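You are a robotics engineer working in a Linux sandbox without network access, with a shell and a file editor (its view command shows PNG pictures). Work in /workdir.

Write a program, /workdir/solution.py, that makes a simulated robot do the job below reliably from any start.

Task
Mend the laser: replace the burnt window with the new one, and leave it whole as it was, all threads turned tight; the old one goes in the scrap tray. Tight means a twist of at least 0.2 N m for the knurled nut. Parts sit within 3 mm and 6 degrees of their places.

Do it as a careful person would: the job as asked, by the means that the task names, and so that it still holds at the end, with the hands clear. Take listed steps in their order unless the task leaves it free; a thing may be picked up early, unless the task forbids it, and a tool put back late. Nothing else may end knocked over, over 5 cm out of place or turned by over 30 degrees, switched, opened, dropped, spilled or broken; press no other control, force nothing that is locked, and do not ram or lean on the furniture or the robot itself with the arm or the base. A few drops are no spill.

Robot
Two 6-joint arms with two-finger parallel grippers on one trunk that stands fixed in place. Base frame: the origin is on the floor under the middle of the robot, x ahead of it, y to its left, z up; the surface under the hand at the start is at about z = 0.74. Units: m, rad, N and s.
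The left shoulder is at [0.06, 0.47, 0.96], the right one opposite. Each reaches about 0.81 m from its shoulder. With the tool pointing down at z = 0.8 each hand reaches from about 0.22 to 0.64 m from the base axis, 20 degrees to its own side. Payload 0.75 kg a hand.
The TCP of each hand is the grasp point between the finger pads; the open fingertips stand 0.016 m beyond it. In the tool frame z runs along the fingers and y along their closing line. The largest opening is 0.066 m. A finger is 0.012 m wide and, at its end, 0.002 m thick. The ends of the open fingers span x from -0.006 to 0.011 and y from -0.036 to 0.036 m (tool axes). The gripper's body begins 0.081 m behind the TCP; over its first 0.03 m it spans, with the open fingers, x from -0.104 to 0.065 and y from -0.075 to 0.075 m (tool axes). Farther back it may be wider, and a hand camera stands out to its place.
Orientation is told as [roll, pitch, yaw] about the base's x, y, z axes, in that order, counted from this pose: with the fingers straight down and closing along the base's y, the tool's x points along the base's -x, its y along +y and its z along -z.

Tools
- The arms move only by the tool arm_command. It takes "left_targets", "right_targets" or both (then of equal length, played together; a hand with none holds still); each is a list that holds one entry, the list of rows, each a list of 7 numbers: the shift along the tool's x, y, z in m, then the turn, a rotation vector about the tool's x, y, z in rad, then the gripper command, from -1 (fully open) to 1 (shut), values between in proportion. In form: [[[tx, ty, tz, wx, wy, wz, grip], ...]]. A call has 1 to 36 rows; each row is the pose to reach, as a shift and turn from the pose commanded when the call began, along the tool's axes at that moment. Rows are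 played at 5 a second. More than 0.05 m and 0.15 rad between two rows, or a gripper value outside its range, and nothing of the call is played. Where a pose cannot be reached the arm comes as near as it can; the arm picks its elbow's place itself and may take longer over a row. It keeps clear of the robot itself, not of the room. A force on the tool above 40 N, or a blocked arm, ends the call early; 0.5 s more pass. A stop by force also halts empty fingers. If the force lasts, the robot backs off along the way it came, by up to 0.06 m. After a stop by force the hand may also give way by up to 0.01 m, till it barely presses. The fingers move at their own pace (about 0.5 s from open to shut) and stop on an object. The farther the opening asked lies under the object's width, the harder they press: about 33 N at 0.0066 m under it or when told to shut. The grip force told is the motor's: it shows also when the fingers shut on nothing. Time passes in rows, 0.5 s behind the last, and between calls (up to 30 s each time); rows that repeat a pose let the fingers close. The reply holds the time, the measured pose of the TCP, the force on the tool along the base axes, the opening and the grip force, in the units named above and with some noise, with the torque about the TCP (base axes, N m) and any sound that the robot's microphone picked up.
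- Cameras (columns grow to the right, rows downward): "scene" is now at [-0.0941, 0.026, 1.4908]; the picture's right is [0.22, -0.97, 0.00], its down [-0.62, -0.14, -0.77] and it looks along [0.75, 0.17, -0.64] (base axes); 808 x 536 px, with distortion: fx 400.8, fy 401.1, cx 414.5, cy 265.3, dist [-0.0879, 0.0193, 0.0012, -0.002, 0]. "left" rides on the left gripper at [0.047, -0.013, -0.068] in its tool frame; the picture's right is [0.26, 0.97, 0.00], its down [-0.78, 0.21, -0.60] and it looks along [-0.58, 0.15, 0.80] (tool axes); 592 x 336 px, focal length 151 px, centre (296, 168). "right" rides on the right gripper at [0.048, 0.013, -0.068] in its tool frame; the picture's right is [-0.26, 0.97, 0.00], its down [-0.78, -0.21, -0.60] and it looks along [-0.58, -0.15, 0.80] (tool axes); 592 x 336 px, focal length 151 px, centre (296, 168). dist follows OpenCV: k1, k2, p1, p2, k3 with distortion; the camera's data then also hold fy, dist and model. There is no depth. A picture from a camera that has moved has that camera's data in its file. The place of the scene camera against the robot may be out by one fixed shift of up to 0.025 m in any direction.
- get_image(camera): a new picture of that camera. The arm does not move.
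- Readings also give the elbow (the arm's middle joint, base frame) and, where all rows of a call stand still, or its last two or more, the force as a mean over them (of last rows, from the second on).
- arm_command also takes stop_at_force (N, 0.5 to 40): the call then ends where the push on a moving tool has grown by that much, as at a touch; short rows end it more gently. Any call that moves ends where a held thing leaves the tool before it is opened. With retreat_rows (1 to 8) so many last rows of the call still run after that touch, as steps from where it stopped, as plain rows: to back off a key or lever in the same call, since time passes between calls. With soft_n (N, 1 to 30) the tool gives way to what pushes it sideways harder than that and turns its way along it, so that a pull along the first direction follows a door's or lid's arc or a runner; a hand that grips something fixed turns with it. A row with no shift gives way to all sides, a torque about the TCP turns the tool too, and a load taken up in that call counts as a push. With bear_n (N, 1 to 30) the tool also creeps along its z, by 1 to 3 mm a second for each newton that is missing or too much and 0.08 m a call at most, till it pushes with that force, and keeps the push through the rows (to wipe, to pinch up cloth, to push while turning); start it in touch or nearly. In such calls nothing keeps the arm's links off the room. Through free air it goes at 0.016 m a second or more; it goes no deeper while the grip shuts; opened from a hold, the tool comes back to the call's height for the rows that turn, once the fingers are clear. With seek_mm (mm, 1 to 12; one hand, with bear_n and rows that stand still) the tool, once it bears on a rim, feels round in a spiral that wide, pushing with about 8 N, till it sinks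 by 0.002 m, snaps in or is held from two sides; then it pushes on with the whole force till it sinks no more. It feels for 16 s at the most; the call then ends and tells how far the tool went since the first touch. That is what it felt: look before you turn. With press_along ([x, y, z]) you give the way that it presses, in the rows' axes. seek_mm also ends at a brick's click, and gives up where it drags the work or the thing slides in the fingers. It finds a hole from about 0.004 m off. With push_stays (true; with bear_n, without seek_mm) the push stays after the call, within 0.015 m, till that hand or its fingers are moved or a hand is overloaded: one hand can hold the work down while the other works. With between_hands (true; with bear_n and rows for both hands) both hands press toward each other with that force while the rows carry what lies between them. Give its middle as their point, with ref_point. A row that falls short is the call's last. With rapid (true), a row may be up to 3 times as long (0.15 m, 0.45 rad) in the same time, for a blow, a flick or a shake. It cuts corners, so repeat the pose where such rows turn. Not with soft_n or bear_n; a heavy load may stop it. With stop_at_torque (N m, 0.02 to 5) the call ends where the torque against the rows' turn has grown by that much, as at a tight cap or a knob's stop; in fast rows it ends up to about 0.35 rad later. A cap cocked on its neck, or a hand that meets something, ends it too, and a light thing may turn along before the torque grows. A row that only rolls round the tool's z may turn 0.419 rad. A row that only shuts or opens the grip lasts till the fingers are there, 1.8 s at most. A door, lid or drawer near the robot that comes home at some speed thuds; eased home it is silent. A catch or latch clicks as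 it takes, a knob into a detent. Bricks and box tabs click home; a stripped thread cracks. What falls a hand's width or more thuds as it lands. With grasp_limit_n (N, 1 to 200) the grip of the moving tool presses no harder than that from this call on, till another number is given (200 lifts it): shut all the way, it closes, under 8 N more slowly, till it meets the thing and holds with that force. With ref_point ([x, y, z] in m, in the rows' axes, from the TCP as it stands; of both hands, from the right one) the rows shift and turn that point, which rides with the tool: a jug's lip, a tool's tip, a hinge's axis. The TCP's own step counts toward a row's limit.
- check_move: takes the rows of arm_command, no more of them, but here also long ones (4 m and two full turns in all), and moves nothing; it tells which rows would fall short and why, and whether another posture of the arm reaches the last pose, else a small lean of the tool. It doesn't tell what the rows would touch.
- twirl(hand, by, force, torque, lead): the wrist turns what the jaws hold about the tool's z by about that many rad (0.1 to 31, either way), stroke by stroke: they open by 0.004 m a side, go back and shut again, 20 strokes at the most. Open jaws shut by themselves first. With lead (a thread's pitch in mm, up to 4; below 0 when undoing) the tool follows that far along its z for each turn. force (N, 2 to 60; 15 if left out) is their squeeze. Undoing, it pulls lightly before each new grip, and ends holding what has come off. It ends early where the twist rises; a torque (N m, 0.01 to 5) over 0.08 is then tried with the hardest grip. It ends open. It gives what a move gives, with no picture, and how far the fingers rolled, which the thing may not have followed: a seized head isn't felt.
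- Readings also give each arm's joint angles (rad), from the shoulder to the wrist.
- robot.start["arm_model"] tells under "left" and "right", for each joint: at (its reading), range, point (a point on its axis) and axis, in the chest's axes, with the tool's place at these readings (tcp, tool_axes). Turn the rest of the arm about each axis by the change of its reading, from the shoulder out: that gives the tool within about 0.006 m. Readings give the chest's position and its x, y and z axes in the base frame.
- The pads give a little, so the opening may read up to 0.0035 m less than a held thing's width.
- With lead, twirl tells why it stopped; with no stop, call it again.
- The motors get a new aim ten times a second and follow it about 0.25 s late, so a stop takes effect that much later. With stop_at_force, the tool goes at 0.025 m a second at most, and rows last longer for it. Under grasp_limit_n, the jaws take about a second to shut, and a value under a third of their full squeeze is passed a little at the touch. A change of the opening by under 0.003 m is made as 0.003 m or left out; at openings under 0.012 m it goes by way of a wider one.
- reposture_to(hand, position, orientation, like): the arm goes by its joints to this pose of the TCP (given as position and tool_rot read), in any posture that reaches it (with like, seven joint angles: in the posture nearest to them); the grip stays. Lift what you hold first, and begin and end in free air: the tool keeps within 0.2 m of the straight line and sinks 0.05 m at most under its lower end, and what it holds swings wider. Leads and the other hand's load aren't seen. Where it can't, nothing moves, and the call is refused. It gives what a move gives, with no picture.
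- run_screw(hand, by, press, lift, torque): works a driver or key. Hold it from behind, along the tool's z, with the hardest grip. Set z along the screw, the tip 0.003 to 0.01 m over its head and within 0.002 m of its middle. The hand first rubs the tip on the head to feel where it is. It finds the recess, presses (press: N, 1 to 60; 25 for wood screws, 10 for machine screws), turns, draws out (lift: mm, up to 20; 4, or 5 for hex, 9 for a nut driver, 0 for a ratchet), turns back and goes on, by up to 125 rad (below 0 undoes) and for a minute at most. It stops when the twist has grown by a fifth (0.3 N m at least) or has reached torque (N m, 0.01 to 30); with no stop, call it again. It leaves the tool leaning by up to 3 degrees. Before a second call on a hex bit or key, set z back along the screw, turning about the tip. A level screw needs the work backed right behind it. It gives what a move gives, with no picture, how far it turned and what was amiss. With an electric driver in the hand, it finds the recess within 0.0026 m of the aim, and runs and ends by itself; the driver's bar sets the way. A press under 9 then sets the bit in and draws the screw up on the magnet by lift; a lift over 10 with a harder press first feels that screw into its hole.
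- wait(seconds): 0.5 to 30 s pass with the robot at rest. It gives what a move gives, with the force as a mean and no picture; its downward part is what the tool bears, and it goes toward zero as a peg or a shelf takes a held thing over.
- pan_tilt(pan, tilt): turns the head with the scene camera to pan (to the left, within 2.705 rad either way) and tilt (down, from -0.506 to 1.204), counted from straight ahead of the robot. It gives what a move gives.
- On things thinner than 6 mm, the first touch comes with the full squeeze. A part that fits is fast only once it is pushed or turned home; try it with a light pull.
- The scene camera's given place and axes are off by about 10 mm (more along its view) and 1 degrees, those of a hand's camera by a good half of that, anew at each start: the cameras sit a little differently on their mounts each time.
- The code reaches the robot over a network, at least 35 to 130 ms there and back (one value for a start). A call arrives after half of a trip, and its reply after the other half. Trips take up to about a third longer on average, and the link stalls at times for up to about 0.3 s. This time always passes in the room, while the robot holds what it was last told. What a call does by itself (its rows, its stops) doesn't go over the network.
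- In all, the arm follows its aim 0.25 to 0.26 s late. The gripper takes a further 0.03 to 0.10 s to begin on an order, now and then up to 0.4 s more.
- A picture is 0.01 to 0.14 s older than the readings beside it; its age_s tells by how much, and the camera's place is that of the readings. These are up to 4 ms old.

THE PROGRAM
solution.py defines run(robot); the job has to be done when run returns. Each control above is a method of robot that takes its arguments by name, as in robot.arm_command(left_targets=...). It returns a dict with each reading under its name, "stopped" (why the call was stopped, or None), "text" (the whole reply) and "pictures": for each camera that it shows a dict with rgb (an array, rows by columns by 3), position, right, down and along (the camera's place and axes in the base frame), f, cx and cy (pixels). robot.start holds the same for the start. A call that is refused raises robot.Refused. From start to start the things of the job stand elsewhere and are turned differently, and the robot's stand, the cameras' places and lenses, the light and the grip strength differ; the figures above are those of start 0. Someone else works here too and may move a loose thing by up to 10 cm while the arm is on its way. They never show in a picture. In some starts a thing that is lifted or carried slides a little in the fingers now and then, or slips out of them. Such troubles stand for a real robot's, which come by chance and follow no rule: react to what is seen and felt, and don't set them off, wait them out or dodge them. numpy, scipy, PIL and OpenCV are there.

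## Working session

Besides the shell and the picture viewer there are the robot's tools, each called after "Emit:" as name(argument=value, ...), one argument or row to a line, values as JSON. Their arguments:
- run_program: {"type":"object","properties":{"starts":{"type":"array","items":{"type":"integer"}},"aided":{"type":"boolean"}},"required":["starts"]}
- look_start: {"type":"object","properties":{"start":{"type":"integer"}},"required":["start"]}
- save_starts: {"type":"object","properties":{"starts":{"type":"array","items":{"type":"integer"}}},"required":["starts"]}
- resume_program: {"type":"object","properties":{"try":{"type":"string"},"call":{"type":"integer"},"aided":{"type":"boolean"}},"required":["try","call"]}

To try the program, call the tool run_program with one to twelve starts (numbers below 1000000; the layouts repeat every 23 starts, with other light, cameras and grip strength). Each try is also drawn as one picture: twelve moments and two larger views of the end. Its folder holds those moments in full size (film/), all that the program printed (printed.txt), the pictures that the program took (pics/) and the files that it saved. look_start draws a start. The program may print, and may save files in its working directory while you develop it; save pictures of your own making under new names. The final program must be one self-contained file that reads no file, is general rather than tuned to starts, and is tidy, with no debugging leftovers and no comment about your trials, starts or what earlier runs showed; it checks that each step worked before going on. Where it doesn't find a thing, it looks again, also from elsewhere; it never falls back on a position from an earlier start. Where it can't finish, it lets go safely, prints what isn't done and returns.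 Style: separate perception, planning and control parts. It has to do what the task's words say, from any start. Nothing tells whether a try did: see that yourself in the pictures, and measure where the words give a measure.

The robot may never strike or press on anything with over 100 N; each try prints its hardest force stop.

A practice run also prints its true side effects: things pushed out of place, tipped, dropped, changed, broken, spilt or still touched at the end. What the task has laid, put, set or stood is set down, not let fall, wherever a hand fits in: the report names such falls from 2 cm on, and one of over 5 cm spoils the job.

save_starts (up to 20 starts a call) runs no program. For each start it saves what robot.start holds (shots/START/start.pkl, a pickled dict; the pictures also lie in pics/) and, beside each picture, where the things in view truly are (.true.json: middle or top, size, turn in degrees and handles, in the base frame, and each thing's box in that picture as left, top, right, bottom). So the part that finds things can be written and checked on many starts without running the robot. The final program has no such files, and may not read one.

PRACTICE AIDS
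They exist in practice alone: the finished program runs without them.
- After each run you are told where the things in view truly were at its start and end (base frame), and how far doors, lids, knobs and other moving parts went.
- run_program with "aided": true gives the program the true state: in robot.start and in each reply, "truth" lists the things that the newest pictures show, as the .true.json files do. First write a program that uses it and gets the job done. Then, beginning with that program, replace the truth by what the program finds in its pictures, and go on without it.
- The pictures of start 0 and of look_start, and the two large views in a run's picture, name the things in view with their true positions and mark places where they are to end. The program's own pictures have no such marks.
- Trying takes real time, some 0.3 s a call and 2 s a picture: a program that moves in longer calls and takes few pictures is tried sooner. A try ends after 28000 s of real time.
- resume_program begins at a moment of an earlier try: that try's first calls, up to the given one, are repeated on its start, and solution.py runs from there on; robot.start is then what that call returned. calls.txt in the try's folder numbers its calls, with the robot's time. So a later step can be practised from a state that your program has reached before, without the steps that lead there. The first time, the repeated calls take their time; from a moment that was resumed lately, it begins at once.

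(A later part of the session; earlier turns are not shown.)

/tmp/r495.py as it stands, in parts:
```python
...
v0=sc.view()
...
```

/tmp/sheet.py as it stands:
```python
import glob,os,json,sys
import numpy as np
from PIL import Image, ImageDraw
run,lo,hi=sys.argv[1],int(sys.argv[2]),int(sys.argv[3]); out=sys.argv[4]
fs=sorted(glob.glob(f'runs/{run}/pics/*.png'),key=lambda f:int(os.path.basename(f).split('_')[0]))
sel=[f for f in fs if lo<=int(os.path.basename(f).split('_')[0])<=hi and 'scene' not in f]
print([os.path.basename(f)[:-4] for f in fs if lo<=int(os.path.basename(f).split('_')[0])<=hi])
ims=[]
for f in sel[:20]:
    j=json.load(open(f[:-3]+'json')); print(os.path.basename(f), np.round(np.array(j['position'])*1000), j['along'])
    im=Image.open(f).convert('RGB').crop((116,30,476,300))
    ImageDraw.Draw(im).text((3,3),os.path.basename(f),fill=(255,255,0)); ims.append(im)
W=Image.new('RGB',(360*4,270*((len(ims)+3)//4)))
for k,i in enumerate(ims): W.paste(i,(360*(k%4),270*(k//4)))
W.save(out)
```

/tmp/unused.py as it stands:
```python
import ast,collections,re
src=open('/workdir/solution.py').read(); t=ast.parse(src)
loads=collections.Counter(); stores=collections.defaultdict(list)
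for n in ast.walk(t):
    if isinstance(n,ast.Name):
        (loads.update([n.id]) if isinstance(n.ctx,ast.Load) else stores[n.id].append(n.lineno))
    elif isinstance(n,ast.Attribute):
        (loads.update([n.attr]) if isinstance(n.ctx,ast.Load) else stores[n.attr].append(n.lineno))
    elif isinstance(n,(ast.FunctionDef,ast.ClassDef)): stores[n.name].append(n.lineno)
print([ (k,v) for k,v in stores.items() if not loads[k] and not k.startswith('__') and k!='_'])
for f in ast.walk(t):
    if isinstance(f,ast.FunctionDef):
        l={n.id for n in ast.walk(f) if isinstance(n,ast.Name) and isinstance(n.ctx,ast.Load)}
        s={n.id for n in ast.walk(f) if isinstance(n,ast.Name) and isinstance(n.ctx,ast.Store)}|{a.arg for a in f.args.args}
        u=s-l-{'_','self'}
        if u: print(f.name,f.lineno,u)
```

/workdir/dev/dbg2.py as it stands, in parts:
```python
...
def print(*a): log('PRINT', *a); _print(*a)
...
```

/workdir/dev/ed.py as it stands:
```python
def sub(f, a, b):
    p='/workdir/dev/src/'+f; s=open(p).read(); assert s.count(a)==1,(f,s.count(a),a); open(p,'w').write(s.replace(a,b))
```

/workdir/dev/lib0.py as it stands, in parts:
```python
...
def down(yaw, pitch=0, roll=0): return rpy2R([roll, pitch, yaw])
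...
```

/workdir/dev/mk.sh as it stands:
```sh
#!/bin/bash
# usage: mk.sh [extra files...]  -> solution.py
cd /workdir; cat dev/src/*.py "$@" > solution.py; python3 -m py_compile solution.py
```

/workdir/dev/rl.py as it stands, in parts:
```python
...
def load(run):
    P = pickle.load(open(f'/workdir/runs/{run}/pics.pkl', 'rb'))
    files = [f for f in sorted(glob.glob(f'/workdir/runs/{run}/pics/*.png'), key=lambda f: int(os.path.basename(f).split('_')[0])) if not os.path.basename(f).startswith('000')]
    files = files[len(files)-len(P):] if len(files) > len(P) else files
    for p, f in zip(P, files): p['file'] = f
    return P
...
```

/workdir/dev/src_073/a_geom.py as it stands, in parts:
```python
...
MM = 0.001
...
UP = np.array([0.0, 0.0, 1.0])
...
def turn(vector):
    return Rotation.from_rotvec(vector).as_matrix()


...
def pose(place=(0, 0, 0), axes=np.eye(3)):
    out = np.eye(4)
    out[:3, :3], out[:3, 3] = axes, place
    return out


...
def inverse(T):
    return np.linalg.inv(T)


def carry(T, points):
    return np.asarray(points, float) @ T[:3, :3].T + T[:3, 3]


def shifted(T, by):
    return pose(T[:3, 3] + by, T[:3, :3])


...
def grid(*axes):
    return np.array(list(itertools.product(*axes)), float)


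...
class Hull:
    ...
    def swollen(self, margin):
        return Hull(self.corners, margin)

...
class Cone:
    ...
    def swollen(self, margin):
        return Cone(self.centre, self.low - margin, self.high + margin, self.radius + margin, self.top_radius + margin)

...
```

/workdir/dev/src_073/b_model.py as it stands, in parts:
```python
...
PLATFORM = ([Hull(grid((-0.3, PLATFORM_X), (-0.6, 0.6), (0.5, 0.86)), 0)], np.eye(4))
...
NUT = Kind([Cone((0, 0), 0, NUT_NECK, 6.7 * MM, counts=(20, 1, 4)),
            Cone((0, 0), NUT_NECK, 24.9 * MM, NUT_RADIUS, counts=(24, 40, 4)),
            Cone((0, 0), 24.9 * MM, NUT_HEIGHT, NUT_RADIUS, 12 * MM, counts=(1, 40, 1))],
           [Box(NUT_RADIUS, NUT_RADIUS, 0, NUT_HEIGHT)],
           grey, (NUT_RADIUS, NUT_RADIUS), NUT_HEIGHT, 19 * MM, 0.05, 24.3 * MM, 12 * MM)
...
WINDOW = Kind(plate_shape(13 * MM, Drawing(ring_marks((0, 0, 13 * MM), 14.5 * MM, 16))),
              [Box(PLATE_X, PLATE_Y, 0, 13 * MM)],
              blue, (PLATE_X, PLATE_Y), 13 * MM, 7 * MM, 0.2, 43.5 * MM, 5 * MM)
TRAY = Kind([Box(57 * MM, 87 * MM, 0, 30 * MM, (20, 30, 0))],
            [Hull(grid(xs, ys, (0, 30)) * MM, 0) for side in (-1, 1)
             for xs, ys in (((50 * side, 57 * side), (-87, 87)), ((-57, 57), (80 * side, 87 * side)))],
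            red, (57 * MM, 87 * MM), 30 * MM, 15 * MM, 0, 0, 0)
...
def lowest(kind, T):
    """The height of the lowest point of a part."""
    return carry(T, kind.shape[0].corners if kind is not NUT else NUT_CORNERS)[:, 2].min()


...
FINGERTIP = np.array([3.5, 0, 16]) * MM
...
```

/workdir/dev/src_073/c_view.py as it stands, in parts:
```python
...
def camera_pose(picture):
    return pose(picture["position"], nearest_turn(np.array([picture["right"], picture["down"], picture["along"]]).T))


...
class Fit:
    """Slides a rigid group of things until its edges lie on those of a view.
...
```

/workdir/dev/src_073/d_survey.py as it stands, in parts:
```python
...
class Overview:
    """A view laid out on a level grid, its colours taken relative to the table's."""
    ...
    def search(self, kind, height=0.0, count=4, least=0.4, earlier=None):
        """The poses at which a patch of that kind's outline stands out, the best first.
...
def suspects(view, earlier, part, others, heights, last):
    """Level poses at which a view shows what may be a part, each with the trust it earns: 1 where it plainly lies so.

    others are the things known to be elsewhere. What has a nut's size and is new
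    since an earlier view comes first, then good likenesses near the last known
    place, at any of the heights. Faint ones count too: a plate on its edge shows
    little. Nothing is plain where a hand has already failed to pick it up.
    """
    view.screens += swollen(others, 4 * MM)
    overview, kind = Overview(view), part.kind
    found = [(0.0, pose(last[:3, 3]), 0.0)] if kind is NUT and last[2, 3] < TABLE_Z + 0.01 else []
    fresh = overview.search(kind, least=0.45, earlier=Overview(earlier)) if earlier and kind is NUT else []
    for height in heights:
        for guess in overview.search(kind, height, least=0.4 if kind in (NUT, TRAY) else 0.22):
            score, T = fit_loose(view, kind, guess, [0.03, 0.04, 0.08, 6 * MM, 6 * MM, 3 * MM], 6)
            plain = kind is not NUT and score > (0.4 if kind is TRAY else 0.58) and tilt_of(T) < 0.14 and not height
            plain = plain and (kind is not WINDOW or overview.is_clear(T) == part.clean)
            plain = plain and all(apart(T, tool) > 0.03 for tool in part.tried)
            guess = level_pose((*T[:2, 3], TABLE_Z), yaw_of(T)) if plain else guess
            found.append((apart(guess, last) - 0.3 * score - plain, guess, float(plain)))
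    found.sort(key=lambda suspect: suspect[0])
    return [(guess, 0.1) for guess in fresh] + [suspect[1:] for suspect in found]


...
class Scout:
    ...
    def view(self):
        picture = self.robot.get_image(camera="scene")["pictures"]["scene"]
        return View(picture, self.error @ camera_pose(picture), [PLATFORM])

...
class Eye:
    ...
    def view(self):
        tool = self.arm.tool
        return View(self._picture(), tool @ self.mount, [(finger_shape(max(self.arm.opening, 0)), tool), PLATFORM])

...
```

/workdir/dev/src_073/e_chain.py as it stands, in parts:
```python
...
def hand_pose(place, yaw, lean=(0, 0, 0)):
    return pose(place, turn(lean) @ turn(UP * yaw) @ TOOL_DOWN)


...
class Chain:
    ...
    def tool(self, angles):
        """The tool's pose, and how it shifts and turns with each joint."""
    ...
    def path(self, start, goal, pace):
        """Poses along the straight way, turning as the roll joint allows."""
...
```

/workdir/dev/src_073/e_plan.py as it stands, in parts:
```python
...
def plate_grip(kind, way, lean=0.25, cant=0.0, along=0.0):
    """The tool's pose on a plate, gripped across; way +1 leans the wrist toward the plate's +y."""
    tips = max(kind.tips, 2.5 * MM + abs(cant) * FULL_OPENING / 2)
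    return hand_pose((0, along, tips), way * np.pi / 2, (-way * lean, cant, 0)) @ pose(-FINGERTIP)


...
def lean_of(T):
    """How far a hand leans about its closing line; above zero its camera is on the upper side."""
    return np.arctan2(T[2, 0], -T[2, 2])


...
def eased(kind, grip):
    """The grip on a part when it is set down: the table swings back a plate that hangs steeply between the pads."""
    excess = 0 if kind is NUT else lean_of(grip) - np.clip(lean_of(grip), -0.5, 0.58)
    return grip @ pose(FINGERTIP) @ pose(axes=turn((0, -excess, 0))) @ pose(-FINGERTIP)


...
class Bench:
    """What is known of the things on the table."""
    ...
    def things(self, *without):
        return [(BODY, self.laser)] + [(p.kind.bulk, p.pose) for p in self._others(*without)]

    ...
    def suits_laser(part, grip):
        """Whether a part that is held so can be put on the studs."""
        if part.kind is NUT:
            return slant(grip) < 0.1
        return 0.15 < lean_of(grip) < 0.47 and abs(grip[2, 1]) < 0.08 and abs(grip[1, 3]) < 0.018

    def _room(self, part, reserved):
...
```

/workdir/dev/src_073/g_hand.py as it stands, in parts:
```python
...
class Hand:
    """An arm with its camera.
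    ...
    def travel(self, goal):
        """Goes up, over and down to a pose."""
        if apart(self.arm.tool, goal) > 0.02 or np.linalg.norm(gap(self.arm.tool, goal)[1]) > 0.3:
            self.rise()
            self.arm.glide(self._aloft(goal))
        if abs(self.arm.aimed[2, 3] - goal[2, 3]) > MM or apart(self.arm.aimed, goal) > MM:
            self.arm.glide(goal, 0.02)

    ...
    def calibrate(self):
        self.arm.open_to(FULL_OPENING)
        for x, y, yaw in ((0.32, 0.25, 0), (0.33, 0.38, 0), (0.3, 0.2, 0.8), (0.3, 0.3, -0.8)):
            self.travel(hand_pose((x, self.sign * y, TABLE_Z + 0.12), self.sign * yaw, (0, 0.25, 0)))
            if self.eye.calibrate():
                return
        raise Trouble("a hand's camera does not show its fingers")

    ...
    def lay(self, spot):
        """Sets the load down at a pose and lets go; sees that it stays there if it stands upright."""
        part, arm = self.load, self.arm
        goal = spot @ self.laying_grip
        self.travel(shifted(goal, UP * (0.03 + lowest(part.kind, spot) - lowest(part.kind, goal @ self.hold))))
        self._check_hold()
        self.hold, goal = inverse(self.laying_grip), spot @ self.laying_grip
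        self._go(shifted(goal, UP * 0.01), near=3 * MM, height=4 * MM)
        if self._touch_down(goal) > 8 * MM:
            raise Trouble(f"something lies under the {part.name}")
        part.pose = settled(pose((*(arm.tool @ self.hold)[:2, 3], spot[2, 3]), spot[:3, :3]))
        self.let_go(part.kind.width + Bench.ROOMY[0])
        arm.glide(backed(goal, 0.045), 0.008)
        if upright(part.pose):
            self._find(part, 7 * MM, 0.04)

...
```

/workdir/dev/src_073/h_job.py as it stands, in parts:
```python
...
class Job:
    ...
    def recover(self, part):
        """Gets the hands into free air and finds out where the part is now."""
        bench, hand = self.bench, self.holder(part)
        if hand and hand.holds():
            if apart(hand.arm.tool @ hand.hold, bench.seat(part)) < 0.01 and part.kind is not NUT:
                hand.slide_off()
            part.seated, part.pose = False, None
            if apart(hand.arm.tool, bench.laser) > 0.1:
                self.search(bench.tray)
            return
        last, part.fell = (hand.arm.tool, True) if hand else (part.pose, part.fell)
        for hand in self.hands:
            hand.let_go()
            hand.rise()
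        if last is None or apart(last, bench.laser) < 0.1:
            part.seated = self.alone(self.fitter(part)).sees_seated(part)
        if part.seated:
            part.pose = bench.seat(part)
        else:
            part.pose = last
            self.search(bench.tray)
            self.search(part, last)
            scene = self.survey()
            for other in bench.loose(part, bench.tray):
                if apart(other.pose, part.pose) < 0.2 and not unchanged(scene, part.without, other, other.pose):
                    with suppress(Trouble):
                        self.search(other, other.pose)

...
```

View /workdir/runs/073_start495/film.png

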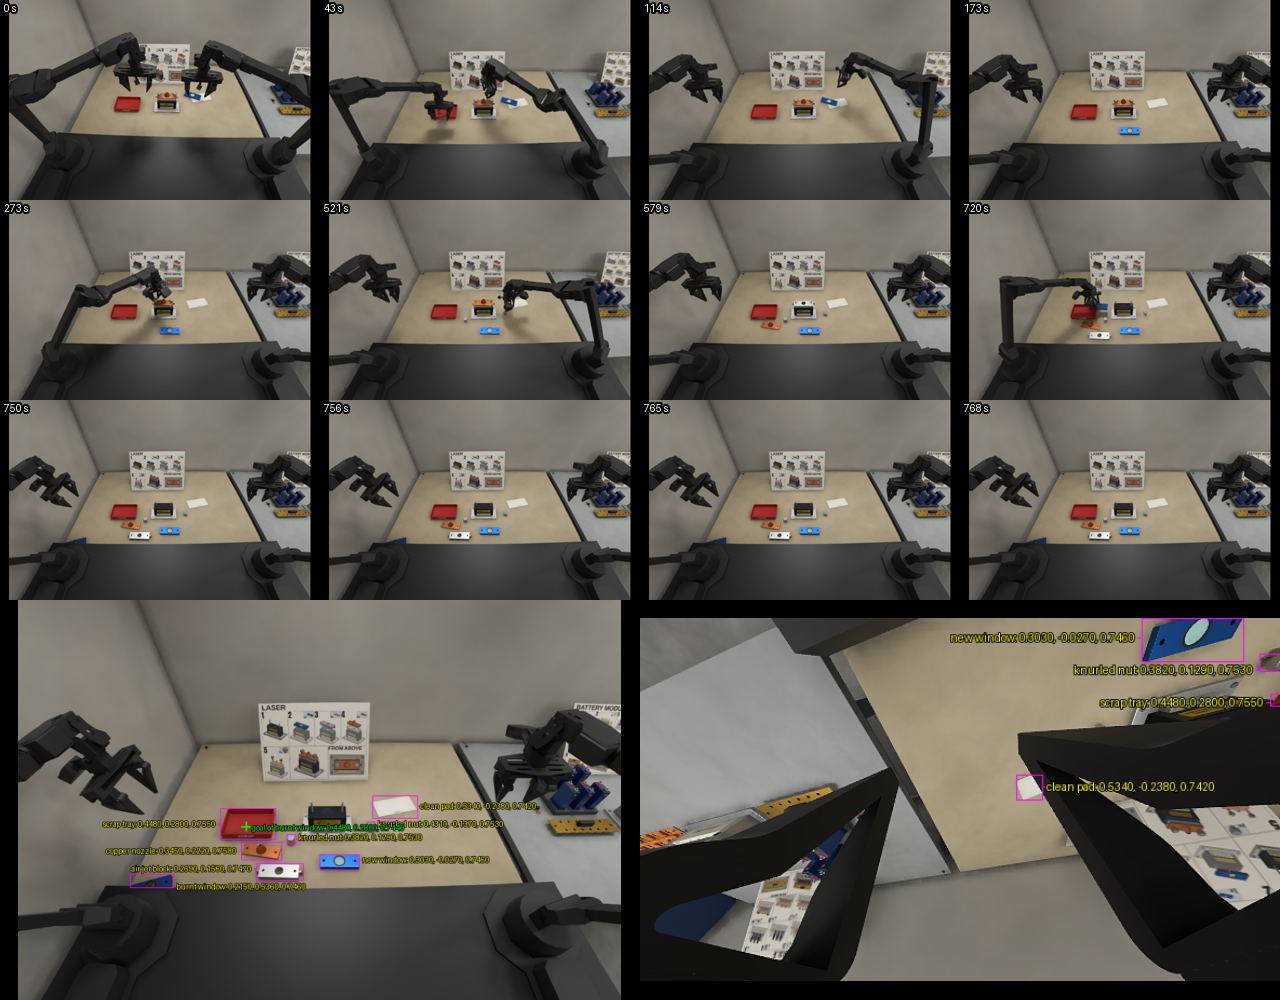

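```bash
cd /workdir; sed -i '/^for x,y,z in grid/,$d' /tmp/r495.py; cat >> /tmp/r495.py <<'E'
for x,y,z in grid((0.3,0.33,0.36),(0.11,0.14,0.17,0.2),(0.84,0.88,0.91)):
    b.nozzle.pose=hand_pose((x,y,z),np.pi/2,(-0.25,0,0))
    v0.screens=[PLATFORM]+swollen(b.things(b.tray),4*MM)
    S=Overview(v0).search(TRAY,0,least=0.3)
    if len(S)!=1:
        v0.screens=[PLATFORM]
        print((x,y,z),[g[:2,3] for g in S], [(g[:2,3],t) for g,t in suspects(v0,None,b.tray,b.things(b.tray,b.tray),(0,),b.laser)])
E
time python3 /tmp/r495.py
```

```text
[ 0.46 -0.    0.74]
---- with screens
343 [ 457.   -7. 1016.]
345 [458.  -7. 967.]
348 [458.  -8. 947.]
352 [459.  -9. 967.]
354 [460.  -9. 979.]
(np.float64(0.3), np.float64(0.11), np.float64(0.91)) [array([0.46, 0.27]), array([0.44, 0.18])] [(array([0.46, 0.27]), 1.0)]
(np.float64(0.3), np.float64(0.2), np.float64(0.91)) [array([0.46, 0.27]), array([0.47, 0.37])] [(array([0.46, 0.27]), 1.0)]
(np.float64(0.33), np.float64(0.11), np.float64(0.88)) [array([0.46, 0.27]), array([0.45, 0.17])] [(array([0.46, 0.27]), 1.0)]
(np.float64(0.33), np.float64(0.11), np.float64(0.91)) [array([0.46, 0.27]), array([0.46, 0.17])] [(array([0.46, 0.27]), 1.0)]
(np.float64(0.33), np.float64(0.2), np.float64(0.91)) [array([0.46, 0.27]), array([0.46, 0.37])] [(array([0.46, 0.27]), 1.0), (array([0.46, 0.37]), 0.0)]
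(np.float64(0.36), np.float64(0.11), np.float64(0.84)) [array([0.46, 0.27]), array([0.45, 0.17])] [(array([0.46, 0.27]), 1.0)]
(np.float64(0.36), np.float64(0.11), np.float64(0.88)) [array([0.46, 0.27]), array([0.45, 0.17])] [(array([0.46, 0.27]), 1.0)]
(np.float64(0.36), np.float64(0.11), np.float64(0.91)) [array([0.46, 0.27]), array([0.45, 0.17])] [(array([0.46, 0.27]), 1.0)]
(np.float64(0.36), np.float64(0.14), np.float64(0.84)) [array([0.46, 0.27]), array([0.44, 0.18])] [(array([0.46, 0.27]), 1.0)]
(np.float64(0.36), np.float64(0.2), np.float64(0.88)) [array([0.46, 0.27]), array([0.47, 0.37])] [(array([0.46, 0.27]), 1.0)]
(np.float64(0.36), np.float64(0.2), np.float64(0.91)) [array([0.46, 0.27]), array([0.46, 0.37])] [(array([0.46, 0.27]), 1.0), (array([0.46, 0.37]), 0.0)]
real	0m43.465s
user	1m2.846s
sys	0m0.140s
```

```bash
cd /workdir; cat runs/073_start485/printed.txt; python3 /tmp/sheet.py 073_start485 425 500 /tmp/b.png
```

```text
Could not yet put the burnt window into the scrap tray: it slipped out of the fingers.
Could not yet put the burnt window into the scrap tray: something lies under the burnt window.
Could not yet put the burnt window into the scrap tray: the left arm did not get through.
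Could not yet put the burnt window into the scrap tray: something lies under the burnt window.
Could not yet put the burnt window into the scrap tray: something lies under the burnt window.
Could not yet put the burnt window into the scrap tray: something lies under the burnt window.
Could not yet put the burnt window into the scrap tray: something lies under the burnt window.
Stopped: something lies under the burnt window. Not done: put the burnt window into the scrap tray; put on the new window; put on the air jet block; put on the nozzle; screw the left nut tight; screw the right nut tight; leave the burnt window in the scrap tray.
While clearing away: something lies under the burnt window.
['428_left', '431_left', '441_scene', '442_scene', '443_scene', '444_scene', '448_left', '451_left', '456_left', '461_left', '467_left', '481_scene', '484_left', '486_left', '496_scene', '499_left']
428_left.png [458. -15. 964.] [-0.1533, 0.3919, -0.9071]
431_left.png [456. -15. 974.] [-0.1623, 0.3937, -0.9048]
448_left.png [480. 145. 912.] [-0.0652, 0.424, -0.9033]
451_left.png [464. 137. 864.] [-0.1519, 0.4045, -0.9019]
456_left.png [468. 127. 852.] [-0.1666, 0.4251, -0.8897]
461_left.png [466. 282. 881.] [-0.1403, 0.1301, -0.9815]
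467_left.png [447. 270. 854.] [-0.1419, 0.1387, -0.9801]
484_left.png [468. 285. 867.] [-0.1605, 0.141, -0.9769]
486_left.png [451. 274. 847.] [-0.1533, 0.1567, -0.9757]
499_left.png [467. 285. 869.] [-0.1604, 0.1348, -0.9777]
```

View /tmp/b.png

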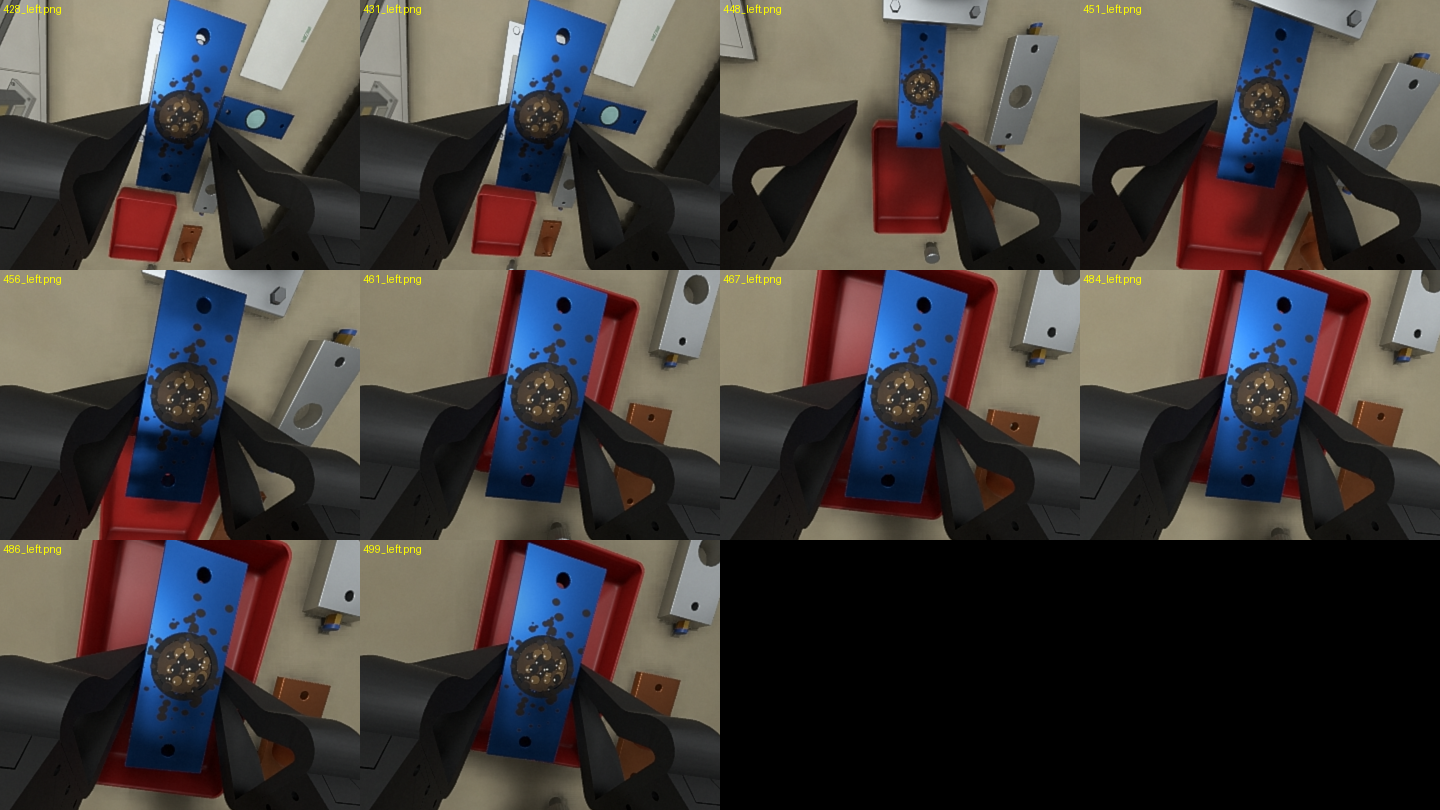

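```bash
cd /workdir; cat > /tmp/r485.py <<'E'
exec(open('/workdir/dev/rl.py').read())
start=pickle.load(open('/workdir/shots/485/start.pkl','rb'))
fs=sorted(glob.glob('/workdir/runs/073_start485/pics/*_left.png'),key=lambda f:int(os.path.basename(f).split('_')[0]))
F={int(os.path.basename(f).split('_')[0]):f for f in fs}
class R:
    start=start; Refused=KeyError
    def get_image(s,camera): return dict(pictures={camera:s.p})
r=R(); b=Bench(); h=Hand(r,'left',b)
nom=inverse(h.arm.reading)@camera_pose(start['pictures']['left'])
def at(n,op):
    r.p=dict(json.load(open(F[n][:-3]+'json')),rgb=np.array(Image.open(F[n]).convert('RGB')))
    h.arm.reading=camera_pose(r.p)@inverse(nom); h.arm.opening=op
ns=sorted(F); at(ns[1],0.0661); print(ns[:4],h.eye.calibrate())
h.load=b.burnt
for n in (428,431,456,461,467,484,486,499):
    at(n,0.0435); v=h.eye.view(); best=(0,None)
    for lean,deep in grid((0.25,0.5),(0,0.008,0.016)):
        g=shifted(plate_grip(WINDOW,1,lean),-UP*deep); T=h.arm.tool@inverse(g)
        f=Fit(v,[(WINDOW.shape,T)],T,np.array([0.06,0.015,0.015,MM,3*MM,3*MM])*2,6)
        if f.score>best[0]: best=(f.score,inverse(f.motion@T)@h.arm.tool)
    g=best[1]; print(n,'score %.2f lean %.2f'%(best[0],lean_of(g)),'fingertip in plate frame',carry(g,FINGERTIP)*1000,'eased',carry(eased(WINDOW,g),FINGERTIP)*1000, Bench.suits_laser(b.burnt,g))
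E
python3 /tmp/r485.py; sed -n 400,568p dev/src/g_hand.py
```

```text
[0, 27, 46, 48] True
428 score 0.85 lean 0.27 fingertip in plate frame [0.04 0.2  9.37] eased [0.04 0.2  9.37] True
431 score 0.85 lean 0.26 fingertip in plate frame [0.02 0.09 9.25] eased [0.02 0.09 9.25] True
456 score 0.84 lean 0.54 fingertip in plate frame [ -0.09  -6.06 -10.27] eased [ -0.09  -6.06 -10.27] False
461 score 0.79 lean 0.53 fingertip in plate frame [ -0.04  -6.11 -10.64] eased [ -0.04  -6.11 -10.64] False
467 score 0.77 lean 0.54 fingertip in plate frame [ -0.29  -5.89 -11.4 ] eased [ -0.29  -5.89 -11.4 ] False
484 score 0.77 lean 0.53 fingertip in plate frame [ -0.16  -5.79 -11.06] eased [ -0.16  -5.79 -11.06] False
486 score 0.76 lean 0.54 fingertip in plate frame [ -0.2   -5.81 -11.41] eased [ -0.2   -5.81 -11.41] False
499 score 0.80 lean 0.46 fingertip in plate frame [-0.11 -5.21 -4.98] eased [-0.11 -5.21 -4.98] True
        Before each one the load hangs just over the tips. Where it has come
        down beside its aim, the next aim allows for that.
        """
        arm, name = self.arm, self.load.name
        around, drift = ring_marks((0, 0, 0), 1.3 * MM, 6)[0], np.zeros(3)
        for aside in (*np.zeros((3, 3)), *around[::2], *around[1::2]):
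            def aim_at(height, by=aside - drift):
                return shifted(goal_at(height), by)
            self._go(aim_at(STUD_TOP + 3.5 * MM), 0.003, near=0.7 * MM, height=2 * MM)
            yield aim_at
            drift = drift + 0.5 * (gap(goal_at(STUD_TOP) @ self.hold, arm.tool @ self.hold)[0] - aside) * (1, 1, 0)
            arm.glide(aim_at(STUD_TOP + 5 * MM), 0.004, BLOCKED)
        raise Trouble(f"the {name} does not go onto the studs")

    def put_on(self):
        """Threads the held plate onto the studs and lowers it into its seat."""
        part, arm = self.load, self.arm
        self._line_up_plate()
        for aim_at in self._landings(self._plate_at):
            arm.glide(aim_at(STUD_TOP - 4 * MM), 0.002, GUIDED)
            if arm.tool[2, 3] > aim_at(STUD_TOP - 4.5 * MM)[2, 3]:
                arm.glide(aim_at(STUD_TOP - 9 * MM), 0.003, BLOCKED)
            self._check_hold()
            holes = carry(arm.tool @ self.hold, [(0, -STUD_Y, 0), (0, STUD_Y, 0)])
            if holes[:, 2].max() < TABLE_Z + STUD_TOP - 3 * MM:
                break
            if np.ptp(holes[:, 2]) > 5 * MM:
                raise Trouble("only one of its holes takes a stud")
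        self._let_down()
        if not self.sees_seated(part):
            raise Trouble(f"the {part.name} does not sit right")

    # ---- nuts on the studs

    def _on_nut(self, nut, way):
        """The tool's pose for a stroke on a nut, which rises half a millimetre with each half turn."""
        return stroke_pose(self.arm, self.bench.seat(nut)[:3, 3] + UP * min(nut.half_turns, 10) * 0.5 * MM, way)

    def _come_over(self, nut, way):
        self.arm.open_to(50 * MM)
        self.travel(self._aloft(self._on_nut(nut, way)))
        self._sight(0.02, 4 * MM)
        self._go(shifted(self._on_nut(nut, way), UP * 0.025), near=2 * MM, height=3 * MM)
        self._sight()
        self._go(self._on_nut(nut, way), 0.006)

    def _bite(self, nut, way):
        """Shuts the fingers on a nut for the next stroke."""
        self.arm.settle(self._on_nut(nut, way), 1.5 * MM, 2.2 * MM, rounds=5)
        self.arm.open_to(0)
        if abs(self.arm.opening - NUT.width) > 3 * MM:
            raise Trouble(f"the fingers miss the {nut.name}")

    def _comes_free(self, height, pull):
        """Whether the gripped nut rises from a height by more than its thread allows, if need be under a light pull."""
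        arm, free = self.arm, height + 2.2 * MM
        start = shifted(arm.aimed, UP * (arm.tool[2, 3] - arm.aimed[2, 3]))
        if arm.tool[2, 3] > free or not pull:
            return arm.tool[2, 3] > free
        with suppress(Blocked):
            arm.glide(shifted(start, UP * 7 * MM), 0.004, BLOCKED, 0)
        if arm.tool[2, 3] > free:
            return True
        with suppress(Blocked):
            arm.glide(start, 0.005, BLOCKED, 0)
        return False

    def unscrew(self, nut):
        arm = self.arm
        self._come_over(nut, -1)
        for _ in range(24):
            self._bite(nut, -1)
            height = arm.tool[2, 3]
            arm.spin(-self.STROKE)
            nut.half_turns += 1
            if nut.half_turns > 8 and self._comes_free(height, nut.half_turns > 10):
                pads = (arm.tool @ inverse(FROM_PADS))[:3, 3]
                self.load, self.hold = nut, squared(inverse(arm.tool) @ pose(pads - UP * NUT_PADS))
                arm.glide(shifted(arm.aimed, UP * 0.03), 0.004, GUIDED)
                self._check_hold()
                nut.seated, nut.pose = False, None
                return
            arm.open_to(self.STROKE_OPENING)
            arm.spin(self.STROKE)
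        raise Trouble(f"the {nut.name} does not come off")

    def _sight_stud(self, view, nut):
        """Sets the aim right by the stud itself, for the plates lie on the studs with some play."""
        seat, plates = self.bench.seat(nut), self.bench.plates
        view.screens += [(plate.kind.shape, plate.pose) for plate in plates]
        seen = fit_thing(view, STUD_END, seat, [1e-4] * 3 + [1.2 * MM, 1.2 * MM, 0.1 * MM])
        if seen is not None:
            shift = pose(seat[:3, 3] - seen[:3, 3])
            self.arm.believe(shift @ self.arm.tool)
            for plate in plates:
                plate.pose = shift @ plate.pose

    def _line_up_nut(self, goal_at):
        """Brings a nut over its stud; goal_at gives the tool's pose for a height of its underside."""
        self.travel(self._aloft(goal_at(STUD_TOP + 0.03)))
        self._go(goal_at(STUD_TOP + 0.03), near=4 * MM, height=5 * MM)
        self._sight_stud(self._sight(0.02, 4 * MM), self.load)
        self._go(goal_at(STUD_TOP + 0.012), 0.005, near=2 * MM, height=3 * MM)
        self._sight(0.015, 3 * MM)
        self._go(goal_at(STUD_TOP + 0.006), 0.005, near=1.2 * MM, height=2.5 * MM)
        self._sight(0.008, 1.2 * MM)

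    def start_nut(self):
        """Sets the held nut on its stud and gives it the first half turn."""
        nut, arm = self.load, self.arm
        stud = self.bench.seat(nut)[:3, 3] - UP * nut.seat[2, 3]

        def goal_at(height):
            T = stroke_pose(arm, stud + UP * height, 1)
            return shifted(T, stud + UP * height - (T @ self.hold)[:3, 3])
        self._line_up_nut(goal_at)
        leeway = 3.2 * MM
        for aim_at in self._landings(goal_at):
            arm.glide(aim_at(STUD_TOP - 3 * MM), 0.0015, BLOCKED, 0.04)
            self._touch_down(aim_at(THREAD_START))
            self._sight(0.008, 1.5 * MM)
            P = arm.tool @ self.hold
            over_thread = P[2, 3] - TABLE_Z - THREAD_START
            if over_thread < leeway and apart(P, self.bench.seat(nut)) < 3.5 * MM:
                break
            # A landing on the stud's tip also shows whether the heights are read too high.
            leeway = np.clip(over_thread - 3 * MM, leeway, 4 * MM)
        arm.spin(self.STROKE, 0.2)
        nut.seated, nut.pose, nut.half_turns = True, self.bench.seat(nut), 12
        self.let_go(self.STROKE_OPENING)
        arm.spin(-self.STROKE)

    def _twist_home(self):
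        """Turns a nut that has met resistance on in small steps; tells the twist that it takes in the end."""
        twists = [0.0]
        while len(twists) < 20 and twists[-1] < self.TIGHT:
            self.arm.spin(0.05)
            twists.append(self.arm.twisting)
            if len(twists) > 6 and twists[-1] < twists[-6] + 0.04:
                break
        return twists[-1]

    def tighten(self, nut):
        """Screws a nut down, stroke by stroke; tells the twist at which it is tight."""
        arm = self.arm
        if apart(arm.tool, nut.pose) > 8 * MM or arm.tool[2, 3] > self._on_nut(nut, 1)[2, 3] + 0.01:
            self._come_over(nut, 1)
        for _ in range(24):
            self._bite(nut, 1)
            start = arm.aim[ROLL]
            twist = 0.0 if arm.spin(self.STROKE, 0.2, stop_at_torque=0.15) else self._twist_home()
            tight = twist > self.TIGHT_ENOUGH
            nut.half_turns = 0 if tight else max(nut.half_turns - 1, 0)
            arm.open_to(50 * MM if tight else self.STROKE_OPENING)
            if tight:
                self._check_nut(nut)
                return twist
            arm.spin(-abs(arm.aim[ROLL] - start))
        raise Trouble(f"the {nut.name} does not get tight")

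    def _check_nut(self, nut):
        """Sees that a tight nut is right down on the nozzle."""
        self.arm.glide(shifted(self.arm.aimed, UP * 0.025), 0.008)
        view = self._sight(without=nut)
        seen = fit_thing(view, NUT.shape, nut.pose, [0.01, 0.01, 0.001, 0.7 * MM, 0.7 * MM, 3 * MM])
        if seen is None or seen[2, 3] > nut.pose[2, 3] + 3.5 * MM:
            raise Trouble(f"the {nut.name} is not down on the nozzle")
```

```bash
cd /workdir; cat > /tmp/e1.py <<'E'
exec(open('/workdir/dev/ed.py').read())
sub('e_plan.py','''    """The grip on a part when it is set down: the table swings back a plate that hangs steeply between the pads."""
    excess = 0 if kind is NUT else lean_of(grip) - np.clip(lean_of(grip), -0.5, 0.58)
    return grip @ pose(FINGERTIP) @ pose(axes=turn((0, -excess, 0))) @ pose(-FINGERTIP)
''','''    """The grip on a part when it is set down.

    The table swings back a plate that hangs steeply between the pads, and it
    stops fingers that reach below the plate.
    """
    if kind is NUT:
        return grip
    excess = lean_of(grip) - np.clip(lean_of(grip), -0.5, 0.58)
    grip = grip @ pose(FINGERTIP) @ pose(axes=turn((0, -excess, 0))) @ pose(-FINGERTIP)
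    return shifted(grip, UP * max(-carry(grip, FINGERTIP)[2], 0))
''')
sub('e_plan.py','''        return 0.15 < lean_of(grip) < 0.47 and abs(grip[2, 1]) < 0.08 and abs(grip[1, 3]) < 0.018
''','''        central = abs(grip[1, 3]) < 0.018 and carry(grip, FINGERTIP)[2] > -3 * MM
        return central and 0.15 < lean_of(grip) < 0.47 and abs(grip[2, 1]) < 0.08
''')
sub('g_hand.py','''        self.travel(shifted(goal, UP * (0.03 + lowest(part.kind, spot) - lowest(part.kind, goal @ self.hold))))
''','''        overhang = max(lowest(part.kind, spot) - lowest(part.kind, goal @ self.hold), 0)
        self.travel(shifted(goal, UP * (0.03 + overhang)))
''')
sub('d_survey.py','''        for guess in overview.search(kind, height, least=0.4 if kind in (NUT, TRAY) else 0.22):
''','''        for guess in overview.search(kind, height, 1 if kind is TRAY else 4, 0.4 if kind in (NUT, TRAY) else 0.22):
''')
sub('h_job.py','''            part.pose = last
            self.search(bench.tray)
            self.search(part, last)
''','''            self.search(bench.tray)
            part.pose = last
            self.search(part, last)
''')
E
python3 /tmp/e1.py; diff -r dev/src dev/src_073 | grep -c '^[<>]'; python3 /tmp/r485.py; grep -n "def carry" -A6 dev/src/a_geom.py
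```

```text
23
[0, 27, 46, 48] True
428 score 0.85 lean 0.27 fingertip in plate frame [0.04 0.2  9.37] eased [0.04 0.2  9.37] True
431 score 0.85 lean 0.26 fingertip in plate frame [0.02 0.09 9.25] eased [0.02 0.09 9.25] True
456 score 0.84 lean 0.54 fingertip in plate frame [ -0.09  -6.06 -10.27] eased [-0.09 -6.06  0.  ] False
461 score 0.79 lean 0.53 fingertip in plate frame [ -0.04  -6.11 -10.64] eased [-0.04 -6.11  0.  ] False
467 score 0.77 lean 0.54 fingertip in plate frame [ -0.29  -5.89 -11.4 ] eased [-0.29 -5.89  0.  ] False
484 score 0.77 lean 0.53 fingertip in plate frame [ -0.16  -5.79 -11.06] eased [-0.16 -5.79  0.  ] False
486 score 0.76 lean 0.54 fingertip in plate frame [ -0.2   -5.81 -11.41] eased [-0.2  -5.81  0.  ] False
499 score 0.80 lean 0.46 fingertip in plate frame [-0.11 -5.21 -4.98] eased [-0.11 -5.21  0.  ] False
64:def carry(T, points):
65-    return np.asarray(points, float) @ T[:3, :3].T + T[:3, 3]
66-
67-
68-def shifted(T, by):
69-    return pose(T[:3, 3] + by, T[:3, :3])
70-
```

```bash
cd /workdir; dev/mk.sh; awk 'length>120' solution.py; python3 /tmp/unused.py; python3 -c "import solution"; grep -n -i "dbg\|truth\|pickle\|open(" solution.py | head; cp solution.py dev/solution_074.py; rm -rf dev/src_074; cp -r dev/src dev/src_074
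```

```text
[]
marks 138 {'eye'}
marks 166 {'eye'}
marks 215 {'eye'}
swollen 218 {'margin'}
hides 221 {'eye'}
```

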